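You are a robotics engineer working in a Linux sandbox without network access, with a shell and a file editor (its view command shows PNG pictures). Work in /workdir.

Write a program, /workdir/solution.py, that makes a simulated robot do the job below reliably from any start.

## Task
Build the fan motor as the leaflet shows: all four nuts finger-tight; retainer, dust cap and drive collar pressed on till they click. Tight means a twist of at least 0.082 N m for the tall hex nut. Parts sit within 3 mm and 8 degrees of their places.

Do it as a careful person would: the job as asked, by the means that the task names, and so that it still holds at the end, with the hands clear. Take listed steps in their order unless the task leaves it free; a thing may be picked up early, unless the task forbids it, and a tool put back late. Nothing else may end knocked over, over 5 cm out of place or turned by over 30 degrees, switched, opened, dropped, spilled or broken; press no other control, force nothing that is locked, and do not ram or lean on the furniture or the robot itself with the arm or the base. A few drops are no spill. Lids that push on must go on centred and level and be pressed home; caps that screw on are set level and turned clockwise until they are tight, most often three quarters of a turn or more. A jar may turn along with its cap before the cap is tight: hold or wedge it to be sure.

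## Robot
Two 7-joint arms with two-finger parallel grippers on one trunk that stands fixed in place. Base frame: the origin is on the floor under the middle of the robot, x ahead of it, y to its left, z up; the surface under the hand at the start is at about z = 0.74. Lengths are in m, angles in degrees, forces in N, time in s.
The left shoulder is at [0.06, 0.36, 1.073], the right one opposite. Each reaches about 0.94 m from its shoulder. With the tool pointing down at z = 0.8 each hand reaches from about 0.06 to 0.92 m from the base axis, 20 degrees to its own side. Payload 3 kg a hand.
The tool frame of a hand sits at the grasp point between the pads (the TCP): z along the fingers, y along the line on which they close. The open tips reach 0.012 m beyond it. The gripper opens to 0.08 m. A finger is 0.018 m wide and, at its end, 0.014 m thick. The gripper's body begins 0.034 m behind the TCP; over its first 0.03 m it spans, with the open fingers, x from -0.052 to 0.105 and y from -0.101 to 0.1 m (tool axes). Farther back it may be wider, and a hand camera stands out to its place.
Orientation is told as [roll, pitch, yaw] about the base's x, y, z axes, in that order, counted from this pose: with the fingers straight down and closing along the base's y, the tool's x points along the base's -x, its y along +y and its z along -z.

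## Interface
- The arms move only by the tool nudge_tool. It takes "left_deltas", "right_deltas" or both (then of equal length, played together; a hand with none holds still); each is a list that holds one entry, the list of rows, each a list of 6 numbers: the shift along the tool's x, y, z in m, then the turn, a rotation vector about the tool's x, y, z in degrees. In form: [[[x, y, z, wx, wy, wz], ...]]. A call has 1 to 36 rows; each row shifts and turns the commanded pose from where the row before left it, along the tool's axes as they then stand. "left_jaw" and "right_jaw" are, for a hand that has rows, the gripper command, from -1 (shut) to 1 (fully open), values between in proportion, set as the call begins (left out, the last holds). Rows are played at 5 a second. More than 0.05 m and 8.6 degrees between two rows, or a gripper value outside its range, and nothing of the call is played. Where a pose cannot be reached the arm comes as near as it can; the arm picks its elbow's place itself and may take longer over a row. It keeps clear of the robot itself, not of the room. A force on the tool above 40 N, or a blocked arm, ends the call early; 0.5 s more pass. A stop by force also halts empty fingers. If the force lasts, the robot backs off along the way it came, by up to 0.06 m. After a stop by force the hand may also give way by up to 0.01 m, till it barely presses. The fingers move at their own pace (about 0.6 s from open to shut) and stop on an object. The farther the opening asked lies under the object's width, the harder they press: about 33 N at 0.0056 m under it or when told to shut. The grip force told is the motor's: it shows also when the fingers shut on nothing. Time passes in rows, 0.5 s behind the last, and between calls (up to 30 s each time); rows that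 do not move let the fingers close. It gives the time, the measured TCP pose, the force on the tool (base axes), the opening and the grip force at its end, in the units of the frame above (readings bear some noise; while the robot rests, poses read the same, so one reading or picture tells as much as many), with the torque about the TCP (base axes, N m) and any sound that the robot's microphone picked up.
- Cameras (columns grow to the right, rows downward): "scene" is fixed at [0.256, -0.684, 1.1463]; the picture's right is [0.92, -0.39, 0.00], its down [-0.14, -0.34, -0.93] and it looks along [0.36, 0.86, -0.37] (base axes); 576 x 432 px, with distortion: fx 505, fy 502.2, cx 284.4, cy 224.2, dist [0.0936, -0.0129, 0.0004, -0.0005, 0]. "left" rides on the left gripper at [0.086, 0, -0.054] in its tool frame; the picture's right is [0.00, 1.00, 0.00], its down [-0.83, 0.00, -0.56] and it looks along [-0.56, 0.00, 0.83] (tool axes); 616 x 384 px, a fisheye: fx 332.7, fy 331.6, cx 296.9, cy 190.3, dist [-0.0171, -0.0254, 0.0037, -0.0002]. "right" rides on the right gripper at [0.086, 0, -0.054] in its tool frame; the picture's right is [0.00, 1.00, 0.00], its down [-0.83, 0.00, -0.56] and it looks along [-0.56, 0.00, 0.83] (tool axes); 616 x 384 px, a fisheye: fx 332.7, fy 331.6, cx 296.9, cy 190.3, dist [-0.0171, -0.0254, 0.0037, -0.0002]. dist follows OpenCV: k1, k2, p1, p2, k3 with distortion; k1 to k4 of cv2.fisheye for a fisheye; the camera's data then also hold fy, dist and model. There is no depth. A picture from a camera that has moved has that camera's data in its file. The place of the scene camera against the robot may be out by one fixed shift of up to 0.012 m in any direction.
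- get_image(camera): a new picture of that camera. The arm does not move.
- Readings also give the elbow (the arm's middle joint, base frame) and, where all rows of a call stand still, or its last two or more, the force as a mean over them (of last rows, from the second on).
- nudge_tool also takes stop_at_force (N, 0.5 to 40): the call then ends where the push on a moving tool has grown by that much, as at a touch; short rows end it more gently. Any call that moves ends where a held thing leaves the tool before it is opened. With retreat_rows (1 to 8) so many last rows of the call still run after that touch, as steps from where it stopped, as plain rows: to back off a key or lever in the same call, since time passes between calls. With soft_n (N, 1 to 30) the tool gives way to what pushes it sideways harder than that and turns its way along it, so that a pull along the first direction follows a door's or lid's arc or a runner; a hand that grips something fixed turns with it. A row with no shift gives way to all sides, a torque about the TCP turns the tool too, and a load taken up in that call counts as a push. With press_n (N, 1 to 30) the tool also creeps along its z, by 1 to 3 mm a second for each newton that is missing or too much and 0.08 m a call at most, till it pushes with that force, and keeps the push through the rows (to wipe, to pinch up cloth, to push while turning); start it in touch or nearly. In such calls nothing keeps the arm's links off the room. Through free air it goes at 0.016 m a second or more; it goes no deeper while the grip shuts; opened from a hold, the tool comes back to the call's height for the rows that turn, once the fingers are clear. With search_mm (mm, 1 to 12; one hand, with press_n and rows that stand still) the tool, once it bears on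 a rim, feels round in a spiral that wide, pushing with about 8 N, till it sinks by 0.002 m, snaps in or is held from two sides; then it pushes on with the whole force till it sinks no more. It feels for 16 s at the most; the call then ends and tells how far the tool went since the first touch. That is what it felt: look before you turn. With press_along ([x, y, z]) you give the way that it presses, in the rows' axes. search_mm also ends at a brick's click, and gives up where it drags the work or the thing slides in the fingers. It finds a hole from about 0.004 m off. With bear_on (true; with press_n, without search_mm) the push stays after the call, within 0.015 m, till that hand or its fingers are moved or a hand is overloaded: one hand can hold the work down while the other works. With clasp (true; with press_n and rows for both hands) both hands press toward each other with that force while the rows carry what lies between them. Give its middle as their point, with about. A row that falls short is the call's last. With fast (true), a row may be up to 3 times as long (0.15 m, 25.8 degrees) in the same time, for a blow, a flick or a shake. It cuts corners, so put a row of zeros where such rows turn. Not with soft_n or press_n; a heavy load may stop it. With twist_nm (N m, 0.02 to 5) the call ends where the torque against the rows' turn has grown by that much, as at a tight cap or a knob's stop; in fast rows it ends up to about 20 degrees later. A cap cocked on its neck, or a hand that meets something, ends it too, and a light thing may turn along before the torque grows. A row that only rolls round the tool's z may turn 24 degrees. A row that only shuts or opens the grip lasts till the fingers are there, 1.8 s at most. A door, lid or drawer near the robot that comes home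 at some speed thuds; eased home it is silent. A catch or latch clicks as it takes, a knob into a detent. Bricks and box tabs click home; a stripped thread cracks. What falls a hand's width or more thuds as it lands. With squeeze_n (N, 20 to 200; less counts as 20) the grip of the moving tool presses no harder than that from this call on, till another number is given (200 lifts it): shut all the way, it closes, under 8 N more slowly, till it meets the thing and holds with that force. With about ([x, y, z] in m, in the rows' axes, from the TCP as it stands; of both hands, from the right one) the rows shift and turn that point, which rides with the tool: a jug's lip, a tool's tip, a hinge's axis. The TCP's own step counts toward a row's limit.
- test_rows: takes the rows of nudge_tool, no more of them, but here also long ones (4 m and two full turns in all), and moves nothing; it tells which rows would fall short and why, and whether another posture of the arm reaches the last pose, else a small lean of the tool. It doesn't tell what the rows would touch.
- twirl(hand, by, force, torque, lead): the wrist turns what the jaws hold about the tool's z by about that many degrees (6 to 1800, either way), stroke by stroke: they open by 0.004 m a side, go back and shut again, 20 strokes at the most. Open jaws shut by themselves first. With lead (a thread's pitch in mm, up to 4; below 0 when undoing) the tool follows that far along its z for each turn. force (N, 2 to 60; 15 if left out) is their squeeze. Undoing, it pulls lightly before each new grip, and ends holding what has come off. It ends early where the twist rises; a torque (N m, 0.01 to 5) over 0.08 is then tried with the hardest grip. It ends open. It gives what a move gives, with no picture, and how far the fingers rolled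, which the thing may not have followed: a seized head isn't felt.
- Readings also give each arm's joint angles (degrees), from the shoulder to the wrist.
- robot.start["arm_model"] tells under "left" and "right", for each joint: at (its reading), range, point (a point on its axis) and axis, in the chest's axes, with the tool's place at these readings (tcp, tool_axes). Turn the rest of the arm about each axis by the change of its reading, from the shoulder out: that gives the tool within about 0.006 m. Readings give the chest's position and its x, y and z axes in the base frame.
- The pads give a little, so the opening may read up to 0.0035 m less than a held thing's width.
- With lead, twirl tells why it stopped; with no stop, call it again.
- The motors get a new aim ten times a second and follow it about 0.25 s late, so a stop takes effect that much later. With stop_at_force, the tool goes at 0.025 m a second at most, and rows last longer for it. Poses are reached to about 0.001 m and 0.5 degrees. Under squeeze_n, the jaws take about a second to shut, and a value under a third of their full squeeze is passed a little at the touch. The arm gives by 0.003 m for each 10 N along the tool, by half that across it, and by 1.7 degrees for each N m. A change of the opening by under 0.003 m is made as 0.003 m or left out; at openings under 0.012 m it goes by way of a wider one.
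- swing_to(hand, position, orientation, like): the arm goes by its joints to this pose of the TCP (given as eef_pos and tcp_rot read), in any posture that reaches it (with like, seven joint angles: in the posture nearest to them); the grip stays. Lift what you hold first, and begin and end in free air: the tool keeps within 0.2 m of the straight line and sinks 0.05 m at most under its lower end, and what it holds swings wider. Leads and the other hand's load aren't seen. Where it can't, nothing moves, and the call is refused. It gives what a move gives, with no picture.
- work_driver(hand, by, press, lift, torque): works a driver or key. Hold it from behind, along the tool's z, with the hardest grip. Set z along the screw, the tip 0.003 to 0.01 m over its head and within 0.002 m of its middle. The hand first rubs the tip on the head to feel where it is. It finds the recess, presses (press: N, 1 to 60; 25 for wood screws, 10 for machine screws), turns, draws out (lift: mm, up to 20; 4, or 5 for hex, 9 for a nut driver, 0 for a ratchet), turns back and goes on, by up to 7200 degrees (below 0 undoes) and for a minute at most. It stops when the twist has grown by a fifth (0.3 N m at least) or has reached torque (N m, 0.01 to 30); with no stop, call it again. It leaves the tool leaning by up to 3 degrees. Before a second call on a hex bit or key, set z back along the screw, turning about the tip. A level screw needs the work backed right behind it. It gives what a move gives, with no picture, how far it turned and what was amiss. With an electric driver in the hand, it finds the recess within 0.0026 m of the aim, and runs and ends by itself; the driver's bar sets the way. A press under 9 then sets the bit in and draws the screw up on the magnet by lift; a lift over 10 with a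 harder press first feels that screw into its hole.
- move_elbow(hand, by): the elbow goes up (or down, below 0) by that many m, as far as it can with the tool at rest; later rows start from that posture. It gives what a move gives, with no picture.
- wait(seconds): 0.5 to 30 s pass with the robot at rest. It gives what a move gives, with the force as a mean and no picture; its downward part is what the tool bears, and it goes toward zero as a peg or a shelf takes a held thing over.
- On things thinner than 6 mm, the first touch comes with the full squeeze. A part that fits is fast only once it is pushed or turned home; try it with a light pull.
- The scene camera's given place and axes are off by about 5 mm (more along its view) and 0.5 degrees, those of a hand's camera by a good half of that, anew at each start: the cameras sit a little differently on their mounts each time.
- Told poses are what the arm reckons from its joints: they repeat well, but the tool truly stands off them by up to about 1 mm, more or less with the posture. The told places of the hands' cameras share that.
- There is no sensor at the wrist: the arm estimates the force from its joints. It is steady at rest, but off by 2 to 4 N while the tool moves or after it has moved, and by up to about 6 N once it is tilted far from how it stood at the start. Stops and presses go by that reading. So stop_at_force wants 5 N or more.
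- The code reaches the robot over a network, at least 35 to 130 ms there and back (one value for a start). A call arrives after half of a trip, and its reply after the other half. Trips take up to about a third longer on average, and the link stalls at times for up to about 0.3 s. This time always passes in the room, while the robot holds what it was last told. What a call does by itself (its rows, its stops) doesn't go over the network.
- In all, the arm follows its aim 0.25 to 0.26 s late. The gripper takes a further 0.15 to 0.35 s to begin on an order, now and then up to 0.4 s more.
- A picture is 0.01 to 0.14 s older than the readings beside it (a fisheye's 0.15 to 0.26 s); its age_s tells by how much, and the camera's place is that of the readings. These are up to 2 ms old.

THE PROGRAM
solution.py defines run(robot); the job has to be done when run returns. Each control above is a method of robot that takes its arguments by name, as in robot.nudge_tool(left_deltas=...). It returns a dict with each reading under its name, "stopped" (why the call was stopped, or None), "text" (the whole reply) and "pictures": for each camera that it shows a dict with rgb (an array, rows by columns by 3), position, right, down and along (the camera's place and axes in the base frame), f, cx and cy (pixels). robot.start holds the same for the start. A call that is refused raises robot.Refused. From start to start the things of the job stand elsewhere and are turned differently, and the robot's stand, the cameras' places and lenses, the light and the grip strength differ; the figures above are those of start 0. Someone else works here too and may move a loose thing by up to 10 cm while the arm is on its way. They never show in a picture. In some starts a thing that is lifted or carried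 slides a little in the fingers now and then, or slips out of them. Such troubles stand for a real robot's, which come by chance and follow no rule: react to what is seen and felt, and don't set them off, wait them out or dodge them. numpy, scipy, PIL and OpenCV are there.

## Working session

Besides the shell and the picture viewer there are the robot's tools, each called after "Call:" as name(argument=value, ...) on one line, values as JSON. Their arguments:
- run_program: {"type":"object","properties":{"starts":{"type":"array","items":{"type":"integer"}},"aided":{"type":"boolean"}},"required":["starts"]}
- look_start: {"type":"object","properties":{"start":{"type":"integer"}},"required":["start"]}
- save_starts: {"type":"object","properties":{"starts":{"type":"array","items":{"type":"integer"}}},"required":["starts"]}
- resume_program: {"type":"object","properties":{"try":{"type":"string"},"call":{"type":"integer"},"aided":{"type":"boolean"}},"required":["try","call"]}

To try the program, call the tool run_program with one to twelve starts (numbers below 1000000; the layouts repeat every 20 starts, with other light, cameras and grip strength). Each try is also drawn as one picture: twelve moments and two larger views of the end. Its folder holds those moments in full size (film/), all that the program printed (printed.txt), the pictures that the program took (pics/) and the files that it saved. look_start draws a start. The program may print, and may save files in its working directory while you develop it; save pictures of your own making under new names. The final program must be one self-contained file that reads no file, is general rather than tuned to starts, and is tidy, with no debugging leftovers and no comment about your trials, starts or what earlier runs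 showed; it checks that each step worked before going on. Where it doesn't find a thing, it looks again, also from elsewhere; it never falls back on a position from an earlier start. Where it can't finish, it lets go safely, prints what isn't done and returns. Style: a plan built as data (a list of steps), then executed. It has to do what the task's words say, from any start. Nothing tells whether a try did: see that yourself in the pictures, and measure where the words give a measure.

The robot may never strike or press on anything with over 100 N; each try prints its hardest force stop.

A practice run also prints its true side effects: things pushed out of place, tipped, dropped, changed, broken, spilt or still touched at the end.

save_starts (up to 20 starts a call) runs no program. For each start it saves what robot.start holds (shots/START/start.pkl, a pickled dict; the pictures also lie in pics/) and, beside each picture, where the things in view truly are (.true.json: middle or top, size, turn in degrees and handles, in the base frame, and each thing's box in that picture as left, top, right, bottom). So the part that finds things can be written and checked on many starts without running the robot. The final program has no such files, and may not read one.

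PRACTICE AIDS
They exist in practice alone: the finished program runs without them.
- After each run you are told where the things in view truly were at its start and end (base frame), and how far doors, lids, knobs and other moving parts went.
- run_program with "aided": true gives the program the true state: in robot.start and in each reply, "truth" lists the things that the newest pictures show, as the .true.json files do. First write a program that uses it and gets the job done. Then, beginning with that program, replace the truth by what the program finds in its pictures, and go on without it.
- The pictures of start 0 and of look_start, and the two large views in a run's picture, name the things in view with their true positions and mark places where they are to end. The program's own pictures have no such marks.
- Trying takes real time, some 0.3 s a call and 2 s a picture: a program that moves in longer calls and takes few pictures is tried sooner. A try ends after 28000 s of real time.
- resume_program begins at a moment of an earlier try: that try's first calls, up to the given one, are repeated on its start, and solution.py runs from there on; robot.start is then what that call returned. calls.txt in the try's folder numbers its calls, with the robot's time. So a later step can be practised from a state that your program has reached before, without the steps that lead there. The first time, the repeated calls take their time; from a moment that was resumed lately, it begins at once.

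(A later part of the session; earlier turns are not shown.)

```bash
        part, others = self.part(step), [self.body]
        if step.name == "rotor":
            return None if self.find_shaft(view) is None else part
        part.pose = Pose(part.pose.p, turn(z=yaw) @ part.pose.R)
        for highest in (1.5, max(step.drop, *step.gates, step.seat + 3) - step.seat):
            trial = Part(step.name, part.pose)
            sweep([view], trial, np.outer(np.arange(-1, highest, 0.25), UP), others)
            share = fit([view], trial, (0.3, 0.3, 3, 0.5, 0.5, 10 if step.name == "nut" else 0.5), others)
            log('find', step.name, round(share, 2), self.pose.into(trial.pose.p), round(trial.pose.yaw, 1)); show('find', view, [trial], others)  #DBG
            if share > 0.5:
                return trial
        return None
E
python3 - <<'E'
s=open('/workdir/src/a_geometry.py').read()
s=s.replace('''    @staticmethod
    def _sample''','''    def moved(self, x, y, z, show):
        holes = [(a + x, b + y, r) for a, b, r in self.holes]
        return Prism(self.outline + (x, y), self.z0 + z, self.z1 + z, holes, self.show if show else "")

    @staticmethod
    def _sample''')
open('/workdir/src/a_geometry.py','w').write(s)
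E
cat > src/h_fitter.py <<'E'
# ---------------------------------------------------------------- the work

MAT_LEVEL = 748.0  # about; the cameras measure it
PECKS = [(0, 0), (0.7, 0), (-0.7, 0), (0, 0.7), (0, -0.7), *circle(1.3, 8)]
NUT_STROKE = 0.8 / 6  # how far a sixth of a turn takes a nut down
NUT_OPENING, NUT_TIPS = 21, 73.0


class Fitter:
    def __init__(self, robot):
        self.hands = [Hand(robot, name) for name in ("left", "right")]
        self.bench = self.motor = None

    # ------------------------------------------------------------ moving about

    def room(self, without=None):
        return Room(self.bench.fixed, [self.motor.body, *(part for part in self.bench.parts if part is not without)])

    def travel(self, hand, goal, opening=None):
        """Go up, across and down to the goal, once the other hand is out of the way."""
        for other in self.hands:
            if other is not hand and goal is not hand.home and np.linalg.norm(other.aim.p - other.home.p) > 30:
                self.travel(other, other.home)
        start, turned = hand.aim, np.abs(np.subtract(hand.angles(hand.aim), hand.angles(goal))).max()
        count = int(max(np.linalg.norm((goal.p - start.p)[:2]) / 30, turned / 7.5)) + 1
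        path = [hand.between(start, goal, share) for share in np.linspace(0, 1, count + 1)]
        if self.motor:
            height = self.room().travel_height(path, max(hand.opening, opening or 0), hand.load)
        else:
            height = MAT_LEVEL + 140
        path = [Pose([*pose.p[:2], max(height, pose.p[2])], pose.R) for pose in path]
        free = path[0].p[2] < start.p[2] + 1 or hand.go(path[0], pace=20)
        free = free and hand.go(*path[1:], pace=45, opening=opening) and hand.go(goal, pace=20, rest=2)
        if not free:
            raise Trouble(f"the {hand.name} arm was stopped on its way: {hand.reply['stopped']}")
        if np.linalg.norm(hand.pose.p - goal.p) > 1.3:
            hand.take_stock()
            hand.go(goal, rest=2)

    def rise(self, hand, height):
        """Go straight up till the TCP is this high above the mat."""
        hand.shift(vec(z=max(0, self.bench.mat.p[2] + height - hand.aim.p[2])), pace=10, rest=3)

    # ------------------------------------------------------------ finding things

    def find_bench(self):
        views = []
        for ahead, height in ((470, 1050), (380, 1100), (580, 1100)):
            for hand in self.hands:
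                self.travel(hand, Pose([ahead, 50 + 200 * hand.side, height], tool(0)), opening=20)
                views.append(hand.look())
            mat = find_mat(views, MAT_LEVEL)
            if mat:
                self.bench = Bench(*mat)
                return
        raise Trouble("the mat is not in sight")

    def photograph(self, yaw):
        """Pictures from all over the mat."""
        mat, (deep, wide), views = self.bench.mat, self.bench.half, []
        for hand in sorted(self.hands, key=lambda hand: -np.linalg.norm(hand.aim.p - hand.home.p)):
            lanes = [y for y in np.linspace(50 - wide, wide - 50, 5) if (mat.out([0, y, 0])[1] > 0) == (hand.side > 0)]
            for k, y in enumerate(sorted(lanes, key=lambda y: y * hand.side)):
                for x, lean in ((90, 20), (200, 10), (290, 0))[::-1 if k % 2 else 1]:
                    self.travel(hand, Pose(mat.out([x - deep, y, 152]), tool(yaw, lean)), opening=20)
                    views.append(hand.look())
        return views

    def calibrate(self, hand, part):
        """Learn how the camera sits on the hand, and where the part truly is, by looking at it from all sides."""
        bearing, views, places = heading(part.pose.p - hand.shoulder), [], []
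        for twist, lean, height in ((0, 0, 152), (95, 0, 112), (95, 25, 117), (0, -20, 122), (0, 0, 112), (-95, 0, 112), (-95, 25, 117)):
            goal = Pose([*part.pose.p[:2], MAT_LEVEL + height], tool(bearing + twist, lean))
            if views:
                hand.go(hand.between(hand.aim, goal, 0.5), goal, rest=3)
            else:
                self.travel(hand, goal)
            views.append(hand.look())
            seen = Part(part.name, part.pose)
            sweep(views[-1:], seen, grid(16, 1))
            fit(views[-1:], seen, (8, 8, 8, 0.05, 0.05, 3), reaches=(8, 6, 4, 3, 2))
            places.append(seen.pose.p)
        equations = np.vstack([np.c_[np.eye(3), -view.tcp.R] for view in views])
        place, shift = np.linalg.lstsq(equations, np.concatenate(places), rcond=None)[0].reshape(2, 3)
        part.pose, hand.mount = Pose(place, turn(z=seen.pose.yaw)), hand.mount.moved(shift)
        share = fit(views, part, (20, 20, 20, 0.2, 0.2, 5), reaches=(8, 6, 4, 3, 2, 1.5, 1.5), mount=(3, 3, 3, 0.3, 0.3, 0.3))
        log('calibrate', hand.name, part.name, round(share, 2), ps(part.pose), shift, ps(hand.told_mount.inverse() * hand.mount))  #DBG
        if share < 0.5:
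            raise Trouble(f"the {hand.name} camera can't make out the {part.name}")

    def prepare(self):
        """Find the mat and the base, calibrate the cameras, and find the parts."""
        self.find_bench()
        views = []
        for yaw in (0, 50, -50):
            views += self.photograph(yaw)
            self.bench = Bench(*(find_mat(views, MAT_LEVEL) or (self.bench.mat, self.bench.half)))
            self.bench.survey(views, {"base": 1, "bell": 1}, eyes=1)
            landmarks = self.bench.parts
            if landmarks and landmarks[0].name == "base":
                break
        else:
            raise Trouble("the base is not in sight")
        base = landmarks[0]
        for hand in sorted(self.hands, key=lambda hand: -np.linalg.norm(base.pose.p - hand.shoulder)):
            self.calibrate(hand, base if np.linalg.norm((base.pose.p - hand.shoulder)[:2]) < 760 else landmarks[-1])
        self.motor = Motor(Pose(base.pose.p, turn(z=wrap(base.pose.yaw, 180))))
        self.bench = Bench(*find_mat(views, base.pose.p[2]))
        self.take_inventory(views)

    def take_inventory(self, views):
        wanted = Counter(step.name for step in PLAN[len(self.motor.built):])
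        self.bench.survey(views, wanted, [self.motor.body])
        log('inventory', wanted - Counter(p.name for p in self.bench.parts), [(p.name, p.middle.round().tolist(), round(p.pose.tilt), round(float(p.score), 2)) for p in self.bench.parts]); keep('survey', (views, self.bench, self.motor))  #DBG

    # ------------------------------------------------------------ taking and putting down

    def fitting_yaw(self, hand, step):
        """The tool's yaw for a step; for a nut, the one at which a stroke begins. None if the hand can't do it."""
        if step.finish == "screw":
            spoke = self.motor.pose.yaw + wrap(heading(step.at), 180)
            strokes = [(spoke + half + 30, spoke + half - 30) for half in (0, 180)]
        else:
            strokes = [(wrap(self.motor.pose.yaw, 90),)]
        place = self.motor.pose.out([*step.at, 60])
        return next((yaws[0] for yaws in strokes if all(hand.may_reach(Pose(place, tool(yaw)), 778) for yaw in yaws)), None)

    def ways_to_take(self, part, step, proper):
        """Pairs of hand and grasp, the best first."""
        hands = [hand for hand in self.hands if not proper or self.fitting_yaw(hand, step) is not None]
        motor, ways = self.motor.body, []

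        def usable(pose):
            eye = pose.out(hands[0].mount.p) + vec(z=55)
            return any(hand.may_reach(pose) for hand in hands) and not motor.hides(part.middle[None], eye, -5)[0]

        for grasp in grasps(part, self.room(without=part), proper, usable):
            for hand in (hand for hand in hands if hand.may_reach(grasp.pose)):
                effort = abs(hand.angles(grasp.pose)[0]) / 50 + max(0, hand.stretch(grasp.pose) - 740) / 15
                ways.append((grasp.cost + effort + np.linalg.norm(hand.aim.p - part.pose.p) / 300, hand, grasp))
        return [(hand, grasp) for _, hand, grasp in sorted(ways, key=lambda way: way[0])]

    def choose(self, step):
        """A part for the step with a hand and a grasp for it. Parts near the motor go first, while it is low."""
        parts = [part for part in self.bench.parts if part.name == step.name]
        parts.sort(key=lambda part: np.linalg.norm(part.pose.p - self.motor.pose.p))
        for part, proper in product(parts, (True, False)):
            for hand, grasp in self.ways_to_take(part, step, proper)[:25]:
                if hand.reaches(grasp.pose):
                    return part, hand, grasp
        return None

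    def fetch(self, step):
        """The hand that then holds a part for the step, upright and in the proper grasp."""
        survey_yaws = iter((0, 50, -50, 0))
        for _ in range(12):
            choice = self.choose(step)
            if choice:
                part, hand, grasp = choice
                log('CHOICE', part.name, part.middle, round(part.pose.tilt), hand.name, np.round(hand.angles(grasp.pose)), grasp.proper, round(grasp.cost, 1))  #DBG
                self.pick(hand, part, grasp)
                if hand.load and grasp.proper and hand.steady:
                    return hand
                if hand.load:
                    self.put_down(hand, step)
            if not choice or self.bench.stale:
                yaw = next(survey_yaws, None)
                if yaw is None:
                    break
                self.take_inventory(self.photograph(yaw))
        raise Trouble(f"no {step.name} could be taken")

    def pick(self, hand, part, grasp):
        """Take the part, if it is still where it was seen."""
        def followed():
            spin = rotvec(part.pose.R @ planned.pose.R.T)[2] * (part.kind.period > 0 or part.pose.tilt > 4)
            return Pose(part.middle + turn(z=spin) @ (grasp.pose.p - planned.middle), turn(z=spin) @ grasp.pose.R)

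        planned, others = Part(part.name, part.pose), [self.motor.body]
        self.travel(hand, grasp.pose.moved(vec(z=55)), grasp.opening)
        views = [hand.look()]
        sweep(views, part, grid(8, 0.7), others)
        score = fit_loose(views, part, others)
        log('hover', round(score, 2), part.middle - planned.middle, rotvec(part.pose.R @ planned.pose.R.T)); show(part.name + ' hover', views[0], [part], others)  #DBG
        self.bench.stale = score < 0.45
        if self.bench.stale or np.linalg.norm(followed().p - grasp.pose.p) > 2.5 or abs(wrap(followed().yaw - grasp.pose.yaw)) > 5:
            return
        hand.go(followed().moved(vec(z=50)))
        arrived = hand.go(followed(), pace=5, stop_at_force=9)
        if arrived:
            hand.settle(followed(), tolerance=0.5, tries=2)
            views.append(hand.look())
            score = fit_loose(views, part, others)
            log('down', round(score, 2), part.middle - planned.middle, hand.pose.into(part.pose.p))  #DBG
        if not arrived or score < 0.45:
            self.bench.stale = True
            hand.shift(vec(z=50), pace=10)
            return
        if np.linalg.norm((followed().p - hand.pose.p)[:2]) > 0.8:
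            hand.settle(followed(), tolerance=0.5, tries=2)
        held = hand.pose.inverse() * part.pose
        hand.load, hand.width = Part(part.name, held.moved(vec(y=-held.out([0, 0, part.kind.middle])[1]))), grasp.width
        hand.jaws(grasp.width - 0.9 if part.name == "felt ring" else 0)
        self.bench.remove(part)
        hand.shift(vec(z=40), pace=8, rest=3)
        self.check_load(hand, hand.look(), leeway=1.5)

    def check_load(self, hand, view, leeway=0.8):
        """Measure how the part lies in the fingers. Tell whether it is still as it was: it may slide, or fall."""
        part = hand.carried
        before, twist = hand.carried, 1 if part.kind.period else 0.01
        share = fit([view], part, (1, 1, 0.15, 0.3, 1, twist), axes=view.tcp.R)
        grip = before.pose.into(view.tcp.out([0, 0, 8]))
        slid, swung = np.linalg.norm(part.pose.out(grip) - before.pose.out(grip)), rotvec(part.pose.R @ before.pose.R.T) @ view.tcp.R[:, 1]
        hand.steady = share > 0.5 and slid < leeway and abs(swung) < 3
        log('load', part.name, round(share, 2), 'slid', round(slid, 2), 'swung', round(swung, 1), view.tcp.into(part.pose.p), 'opening', hand.opening, hand.steady); show(part.name + ' load', view, [part])  #DBG
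        if not hand.steady:
            share, part = self.refind_load(view, before)
            log('REFIND', round(share, 2), ps(view.tcp.inverse() * part.pose)); show('refind', view, [part]); keep('slide', (view, before))  #DBG
        hand.load = Part(part.name, view.tcp.inverse() * part.pose)
        if hand.opening < hand.width - 4 or share * colour_match([view], part) < 0.25:
            log('LOST', hand.opening)  #DBG
            hand.load, hand.steady, self.bench.stale = None, False, True
        return hand.steady

    @staticmethod
    def refind_load(view, before):
        """The score and the place of a part that has slid or swung between the pads."""
        pivot, (across, closing, along), found = view.tcp.out([0, 0, 8]), view.tcp.R.T, []
        for swing in range(-40, 41, 8):
            R = turn(*swing * closing)
            part = Part(before.name, Pose(pivot + R @ (before.pose.p - pivot), R @ before.pose.R))
            sweep([view], part, grid(9, 0.6, across, along))
            found.append((fit([view], part, (3, 0.5, 3, 0.3, 6, 2), axes=view.tcp.R) - abs(swing) / 1000, part))
        return max(found, key=lambda pair: pair[0])

    def places_to_put(self, hand, step):
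        """Poses at which the load can be let go on the mat so that it is easier to take, each with the part as it will rest."""
        load, mat, room = hand.load, self.bench.mat, self.room()
        yaw_now, lean_now = hand.angles(hand.aim)
        leans = upright_leans(load)
        reach = load.radius + 26 + (0 if leans else np.ptp(load.corners, axis=0).max())
        free = cv2.dilate(room.heights, disc(reach)) < mat.p[2] + 1
        spots = [spot for spot in mat.out(grid(400, 20)) if self.bench.inset(spot) > 45 and free[cells(spot)]]
        spots.sort(key=lambda spot: np.linalg.norm(spot - hand.aim.p) + 3 * max(0, np.linalg.norm((spot - hand.shoulder)[:2]) - 660))
        for spot in spots:
            for yaw, lean in product((yaw_now, 0, 45, -45, 90, -90, 180), leans[:1] or [lean_now]):
                turned = Part(load.name, Pose(R=tool(yaw, lean)) * load.pose)
                pose = turned.resting(spot, mat.p[2]) * load.pose.inverse()
                lift = max(0, -room.gap(pose, hand.width + 10))
                if lift < 3 and hand.may_reach(pose, 780, 150):
                    standing = Part(load.name, Pose(R=turn(z=turned.pose.yaw))) if leans else turned
                    part = Part(load.name, standing.resting(spot, mat.p[2]))
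                    if leans and not self.ways_to_take(part, step, True):
                        break
                    yield pose.moved(vec(z=lift)), part

    def put_down(self, hand, step):
        """Set the load down on a free spot of the mat, standing if the hand can turn it so far."""
        for pose, part in islice(self.places_to_put(hand, step), 40):
            if hand.reaches(pose):
                break
        else:
            raise Trouble(f"there is no room to put the {hand.load.name} down")
        log('PUT', part.middle, round(part.pose.tilt), np.round(hand.angles(pose)))  #DBG
        self.travel(hand, pose.moved(vec(z=22)))
        hand.go(pose.moved(vec(z=5)), pace=2.5, stop_at_force=6) and hand.go(pose.moved(vec(z=-1)), pace=0.7, rest=1, stop_at_force=5)
        hand.go(Pose(hand.pose.p, hand.aim.R), rest=1)
        hand.jaws(min(80, hand.width + 12))
        hand.load = None
        hand.shift(vec(z=40), pace=8)
        self.bench.parts.append(part)

    # ------------------------------------------------------------ putting a part on the motor

    def over(self, hand, step, at, height):
        """The pose of the hand that has the load's foot at this place of the motor."""
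        yaw = self.fitting_yaw(hand, step)
        if hand.load.kind.period == 90:
            yaw -= wrap(Pose(R=tool(yaw) @ hand.load.pose.R).yaw - yaw, 90)
        return Pose(self.motor.pose.out([*at, height]) - tool(yaw) @ hand.load.pose.p, tool(yaw))

    def foot(self, hand):
        return self.motor.pose.into(hand.carried.pose.p)

    def see_motor(self, hand):
        view = hand.look()
        if not self.motor.locate(view, [hand.carried] if hand.load else []):
            show('no motor', view, [self.motor.body])  #DBG
            raise Trouble("the motor is no longer where it was")
        return view

    def peck(self, hand, step, at, gate, offsets):
        """Try the part gently on an opening, at one offset after the other, till it sinks in."""
        for offset in offsets:
            hand.settle(self.over(hand, step, np.add(at, offset), gate + 1.5))
            start = hand.aim
            hand.shift(vec(z=gate - 4 - self.foot(hand)[2]), pace=0.7, rest=2)
            log('peck', gate, np.array(offset), self.foot(hand) - [*at, gate], hand.force)  #DBG
            if self.foot(hand)[2] < gate - 2.5:
                return True
            hand.go(start, pace=1.5)
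        return False

    def onto_shaft(self, hand, step, height):
        for attempt in range(5):
            view = self.see_motor(hand)
            if not self.check_load(hand, view):
                return False
            top = self.motor.find_shaft(view, [hand.carried])
            if top is not None:
                hand.go(self.over(hand, step, top[:2], SHAFT_TOP + 5), pace=10)
                if self.peck(hand, step, top[:2], SHAFT_TOP, PECKS[3 * attempt:][:3] if attempt > 1 else PECKS[:3]):
                    return True
            hand.go(self.over(hand, step, (0, 0), height + 6 * (top is None)), pace=10, rest=3)
        return False

    def insert(self, hand, step):
        """Take the load down onto the motor as far as the hand has to; tell whether it got there."""
        shadow = hand.load.prisms[0].limits.min() + 7
        height = self.motor.top + max(12, step.on_shaft * 70 * shadow / (86 - shadow))
        self.travel(hand, self.over(hand, step, step.at, height))
        if step.on_shaft:
            if not self.onto_shaft(hand, step, height):
                return False
        elif self.check_load(hand, self.see_motor(hand)):
            hand.settle(self.over(hand, step, step.at, height - 5), tolerance=0.5, tries=2)
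        else:
            return False
        for gate in step.gates:
            if self.foot(hand)[2] > gate + 5:
                hand.go(self.over(hand, step, step.at, gate + 4), pace=2 if step.on_shaft else 5, rest=2, stop_at_force=9)
                if not self.check_load(hand, self.see_motor(hand)) or self.foot(hand)[2] > gate + 6:
                    return False
            if not self.peck(hand, step, step.at, gate, PECKS):
                return False
        last = step.drop or step.seat
        if self.foot(hand)[2] > last + 9:
            hand.go(self.over(hand, step, step.at, last + 7), pace=2.5, stop_at_force=9)
        hand.go(self.over(hand, step, step.at, step.drop or step.seat - 2), pace=0.8, rest=1, stop_at_force=6)
        log('lowered', self.foot(hand) - [*step.at, last], hand.force, hand.reply['stopped'])  #DBG
        return self.foot(hand)[2] < last + {"": 1.5, "click": 3.5, "screw": 7}[step.finish]

    @staticmethod
    def bear_down(hand, force, unloaded):
        """Press straight down in small steps, yielding sideways, till the force is reached or something clicks."""
        for _ in range(12):
            push = hand.force - unloaded
            if push[2] > force or hand.clicked:
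                break
            hand.shift(vec(*0.17 * push[:2], -np.clip(0.35 * (force - push[2]), 1, 2.3)), pace=0.9, rest=2)

    @staticmethod
    def ease(hand):
        hand.go(Pose(hand.pose.p, hand.aim.R), pace=2.5, rest=1)

    def let_go(self, hand):
        self.ease(hand)
        hand.jaws(min(80, hand.width + 7))
        hand.load = None

    def inspect(self, hand, step):
        """How far above its seat the step's part rests; None if it isn't on the motor."""
        self.rise(hand, 137)
        part = self.motor.find_part(self.see_motor(hand), step, hand.pose.yaw - self.motor.pose.yaw if step.name == "nut" else 0)
        return None if part is None else self.motor.pose.into(part.pose.p)[2] - step.seat

    def push_home(self, hand, step, gap, force):
        """Press the part down with the fingertips, astride the shaft or the stud."""
        top = step.seat + gap + max(prism.z1 for prism in KINDS[step.name].prisms)
        R = tool(self.fitting_yaw(hand, step))
        above = Pose(self.motor.pose.out([*step.at, top + TIP + 2]), R)
        hand.jaws(10.5 if self.motor.has("rotor") else 0)
        hand.settle(Pose([*above.p[:2], hand.aim.p[2]], R))
        if hand.go(above, pace=4, rest=2, stop_at_force=9):
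            self.bear_down(hand, force, hand.force)
        self.ease(hand)

    # ------------------------------------------------------------ nuts

    def stroke(self, hand, angle, force):
        """Turn the nut while pressing on it, so that the motor stays put. Tell whether it is tight: the jaws then cam apart."""
        start = hand.aim
        hand.jaws(0)
        width, steps = hand.opening, int(np.ceil(angle / 7.5))
        self.bear_down(hand, force, hand.force)
        for _ in range(steps):
            hand.go(Pose(hand.aim.p, turn(z=-angle / steps) @ hand.aim.R), rest=2)
            if hand.opening > width + 0.6:
                break
        tight = hand.opening > width + 0.6
        log('stroke', round(angle), width, hand.opening, hand.force, hand.read('moment')[2], hand.read('finger_force'), tight)  #DBG
        hand.go(Pose(start.p, hand.aim.R), pace=2.5)
        hand.jaws(NUT_OPENING)
        return tight

    def screw(self, hand, step):
        """Run the nut down and tighten it, a sixth of a turn at a time, as the shaft leaves no room for more."""
        first, tight, gaps = True, False, []
        for _ in range(30):
            yaw = self.fitting_yaw(hand, step)
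            hand.go(Pose(self.motor.pose.out([*step.at, NUT_TIPS + TIP]), tool(yaw)), rest=3)
            nut = self.motor.find_part(self.see_motor(hand), step, yaw - self.motor.pose.yaw)
            if nut is None:
                return False
            gap, lag = self.motor.pose.into(nut.pose.p)[2] - step.seat, (yaw - nut.pose.yaw + 6) % 60 - 6
            start = Pose([*nut.pose.p[:2], self.motor.pose.p[2] + NUT_TIPS + TIP], tool(yaw))
            hand.settle(Pose(start.p, tool(yaw - lag)), tolerance=0.35)
            count = min(10, int((gap - 0.8) / NUT_STROKE))
            log('NUT', round(gap, 2), round(lag, 1), count)  #DBG
            if first or count < 2 or lag > 6:
                if self.stroke(hand, 60 - lag, 5 if count > 5 else 15):
                    return gap < 1
                first = False
                continue
            hand.settle(start, tolerance=0.35, tries=1)
            for _ in range(count):
                hand.play(hand.STILL * 5 + [[0, 0, 0, 0, 0, 20.0]] * 3 + hand.STILL * 2, opening=0)
                hand.play(hand.STILL * 4 + [[0, 0, 0, 0, 0, -20.0]] * 3, opening=NUT_OPENING)
        return False

    # ------------------------------------------------------------ a step of the leaflet

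    def carry_out(self, step):
        for _ in range(6):
            hand = self.fetch(step)
            hand.clicked = False
            inserted = self.insert(hand, step)
            if hand.load and not inserted:
                self.rise(hand, self.motor.top + 12 + hand.load.pose.p[2])
                self.put_down(hand, step)
                continue
            if hand.load:
                if step.finish == "click":
                    self.bear_down(hand, 33, hand.force * (1, 1, 0))
                    log('pressed', self.foot(hand), hand.force, hand.clicked)  #DBG
                self.let_go(hand)
                if step.finish == "screw":
                    hand.jaws(NUT_OPENING)
                    if not self.screw(hand, step):
                        raise Trouble("the nut could not be tightened")
            gap = self.inspect(hand, step)
            if gap is None:
                self.take_inventory(self.photograph(0))
                continue
            if gap > 1.5 or step.finish == "click" and not hand.clicked:
                self.push_home(hand, step, gap, 33 if step.finish == "click" else 8)
                gap = self.inspect(hand, step)
            if gap is None or gap > 1.5:
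                raise Trouble(f"the {step.name} does not go home")
            self.motor.built.append(step)
            return
        raise Trouble(f"the {step.name} could not be put on")

    def stand_clear(self):
        """Put down whatever is held and take both hands away."""
        for hand in self.hands:
            if hand.load:
                self.rise(hand, self.motor.top + 12 + hand.load.pose.p[2])
                self.put_down(hand, PLAN[len(self.motor.built)])
        for hand in self.hands:
            self.travel(hand, hand.home)


def run(robot):
    fitter = Fitter(robot)
    try:
        fitter.prepare()
        for step in PLAN:
            log('STEP', step.name, robot.n, fitter.hands[0].reply['t'], fitter.hands[1].reply['t']); checkpoint(fitter)  #DBG
            fitter.carry_out(step)
        print("The motor is built.")
    except (Trouble, robot.Refused) as trouble:
        done = len(fitter.motor.built) if fitter.motor else 0
        print(f"Stopped: {trouble}. Not done: {', '.join(step.name for step in PLAN[done:])}.")
    fitter.stand_clear()
E
python3 - <<'E'
s=open('/workdir/src/a_geometry.py').read()
s=s.replace('from dataclasses','from collections import Counter\nfrom dataclasses').replace('import product','import islice, product')
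open('/workdir/src/a_geometry.py','w').write(s)
s=open('/workdir/src/d_hand.py').read()
s=s.replace('''        self.load = None  # the part that it holds, with its pose in tool axes
''','''        self.load, self.width = None, 0.0  # the part that it holds, with its pose in tool axes, and its width
        self.steady = self.clicked = False  # whether the load has kept its place, and whether a click was heard
''')
s=s.replace('''            if self.reply["stopped"]:
                return False''','''            self.clicked |= "snap" in str(self.reply.get("heard"))
            if self.reply["stopped"]:
                return False''')
open('/workdir/src/d_hand.py','w').write(s)
s=open('/workdir/src/e_bench.py').read()
s=s.replace('''        self.fixed = np.zeros(MAP_SIZE, np.float32)
''','''        self.fixed = np.zeros(MAP_SIZE, np.float32)
        self.stale = True  # whether something is no longer where it was seen

    def remove(self, part):
        """Forget a part that was taken; a peg that it stood on stays."""
        self.parts.remove(part)
        if part.pose.tilt < 4 and part.pose.p[2] > self.mat.p[2] + PEG_HEIGHT / 2:
            stamp(self.fixed, part.pose.p[None], part.pose.p[2] + 12, 10)
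''')
s=s.replace("wanted, taken, self.parts = dict(wanted), np.zeros(MAP_SIZE, np.float32), []","wanted, taken, self.parts, self.stale = dict(wanted), np.zeros(MAP_SIZE, np.float32), [], False")
open('/workdir/src/e_bench.py','w').write(s)
E
sleep 420; cat v/o.txt
```

```text
0 1s nut/0 l c30 20->[20]; sleeve/0 l c28 20->[20]
1 1s cap/0 l c29 30->[29]; collar/0 l c30 -20->[-20]; nut/0 l c29 25->[24]
2 1s rotor/100 l c93 -20->[]; felt ring/28 r c26 10->[37]; bush/0 r c31 5->[4]
3 2s stator/0 l c28 20->[20]; felt ring/0 l c29 -15->[-15]; collar/0 l c32 35->[34]; sleeve/0 l c28 -15->[-14]; sleeve/0 l c28 -15->[-14]; sleeve/0 l c28 15->[15]; nut/0 r c29 -20->[-20]; nut/0 r c29 20->[20]; nut/0 l c28 -20->[-20]; NONE spacer [462. 437. 744.] tilt 90; sleeve/0 l c28 -15->[-14]
4 1s collar/38 r c25 -10->[28]; spacer/0 l c28 20->[20]; sleeve/0 l c28 15->[14]; bush/0 l c31 -30->[-26]; sleeve/0 r c28 -15->[-14]; nut/90 r c34 -25->[43]
5 1s collar/0 l c28 -20->[-20]; nut/0 l c28 15->[15]; nut/0 l c32 25->[24]
6 1s retainer/0 l c28 -20->[-20]
7 1s bush/0 l c29 20->[20]
8 1s nut/0 l c29 -20->[-20]; bush/0 l c29 30->[29]; spacer/0 l c28 -25->[-24]
9 1s cap/19 r c25 -5->[-23]; nut/0 l c28 -25->[-24]; nut/0 l c29 -25->[-24]
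10 1s bush/0 l c29 30->[30]
11 1s nut/0 l c31 -25->[-24]; nut/90 l c34 -25->[43]
12 1s felt ring/38 l c25 0->[34]; bush/0 l c29 20->[20]
13 0s 
14 1s sleeve/0 l c28 15->[15]; nut/0 l c28 30->[30]; nut/0 l c29 30->[30]; bush/90 r c92 -10->[]
15 1s felt ring/0 r c29 15->[14]; sleeve/0 l c28 15->[15]; nut/0 l c34 30->[30]
16 0s 
17 1s collar/0 l c28 -20->[-20]; nut/90 l c34 -25->[43]
18 1s sleeve/0 l c28 15->[14]; spacer/0 l c28 20->[20]; sleeve/90 l c35 -25->[47]; nut/90 r c35 -25->[43]
19 1s felt ring/40 l c35 30->[-9]; bush/0 l c29 30->[29]; nut/0 l c31 30->[30]; nut/0 l c34 -25->[-24]; spacer/0 l c31 20->[20]
```

```bash
cd /workdir; ls; wc -l src/*; cat lab.py; cat sl.sh
```

```text
__pycache__
data.py
dev.py
ex.py
fit.py
lab.py
m1.py
m2.py
m3.py
m4.py
m5.py
m6.py
m7.py
m8.py
m9.py
pics
runs
shots
sl.sh
solution.py
src
start0
t1.py
t2.py
t3.py
t4.py
t5.py
t6.py
v
x.pkl
  181 src/a_geometry.py
   68 src/b_shapes.py
  160 src/c_vision.py
  121 src/d_hand.py
  181 src/e_bench.py
  103 src/f_room.py
   91 src/g_motor.py
  476 src/h_fitter.py
 1381 total
"""development helpers (not part of the solution)"""
import glob,pickle,time,os,sys,json
for f in sorted(glob.glob('/workdir/src/*.py')): exec(compile(open(f).read(),f,'exec'))
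np.set_printoptions(precision=2,suppress=True,linewidth=200)
LOG=None
def log(*a):
    global LOG
    LOG=LOG or open('log.txt','w'); print(*a,file=LOG,flush=True)
class Tap:
    """logs every call"""
    def __init__(s,r): 
        s.r=r; s.start=dict(r.start); s.Refused=r.Refused; s.n=0; s.t0=time.time()
        if len(s.start.get('pictures',{}))<3: s.start['pictures']=load('/workdir/shots/0/start.pkl')['pictures']
    def __getattr__(s,name):
        def f(**k):
            r=getattr(s.r,name)(**k); s.n+=1
            if name not in('get_image','test_rows'):
                for h in('left','right'):
                    if h+'_deltas' in k or k.get('hand')==h:
                        o={a:(round(b,2) if isinstance(b,float) else b) for a,b in k.items() if not a.endswith('deltas') and a!='hand'}
                        ex=[(a+': '+str(v))[:200] for a,v in r.items() if not a.startswith(('left_','right_','chest')) and a not in('t','text','stopped','truth','pictures') and 'joints allow' not in a and 'stops so far' not in a]
                        log(' #%d'%s.n,h[0],name if name!='nudge_tool' else '',np.round(np.array(r[h+'_eef_pos'])*1000,1).tolist(),r[h+'_tcp_rot'],'F',r[h+'_contact_force'],'Mz',r[h+'_moment'][2],'o',round(r[h+'_opening']*1000,1),r[h+'_finger_force'],o or '',ex or '')
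            return r
        return f
def overlay(view,bodies,others=(),r=None,size=400,at=None):
    uv=np.vstack([view.outline(b,[o for o in list(others)+list(bodies) if o is not b])[1] for b in bodies]) if bodies else np.zeros((0,2))
    if at is not None: m=np.round(view.project(at))
    elif len(uv): m=np.round((uv.min(0)+uv.max(0))/2)
    else: m=np.array([308,192.]); r=r or 190
    r=r or int((uv.max(0)-uv.min(0)).max()/2+12)
    im=cv2.getRectSubPix(np.ascontiguousarray(view.rgb),(2*r+1,2*r+1),(float(m[0]),float(m[1])))
    im=cv2.resize((255*(im/255.)**.7).astype(np.uint8),(size,size),interpolation=cv2.INTER_CUBIC); k=size/(2*r+1)
    for u in ((uv-m+r+.5)*k-.5): cv2.circle(im,(int(round(u[0])),int(round(u[1]))),1,(255,0,255),-1)
    return np.ascontiguousarray(im[::-1,::-1])
from dev import sheet
def dump(name,obj): pickle.dump(obj,open(name,'wb'))
def load(name): return pickle.load(open(name,'rb'))
def _gs(s): d=dict(s.__dict__); d.pop('robot',None); d['reply']={k:v for k,v in d['reply'].items() if k!='pictures'}; return d
Hand.__getstate__=_gs
def _vg(s): d=dict(s.__dict__); d.pop('tones',None); d.pop('colours',None); return d
def _vs(s,d): s.__dict__.update(d); s.tones=cv2.GaussianBlur(np.sqrt(s.rgb.astype(np.float32)+8),(0,0),0.7)
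View.__getstate__=_vg; View.__setstate__=_vs
def ps(p): return f'{p.p} r{rotvec(p.R)}'
#!/bin/bash
# short log: text lines and calls with high force
python3 - "$@" <<'P'
import sys,re
lim=float(sys.argv[2]) if len(sys.argv)>2 else 5
for l in open(sys.argv[1]+'/log.txt'):
    if l.startswith(' #'):
        m=re.search(r'F \[(.*?)\]',l); F=[float(x) for x in m.group(1).split(',')]
        if max(map(abs,F))>lim or "['" in l: print(l[:230].rstrip())
    elif not l.startswith(('settle','base')): print(l[:200].rstrip())
P
```

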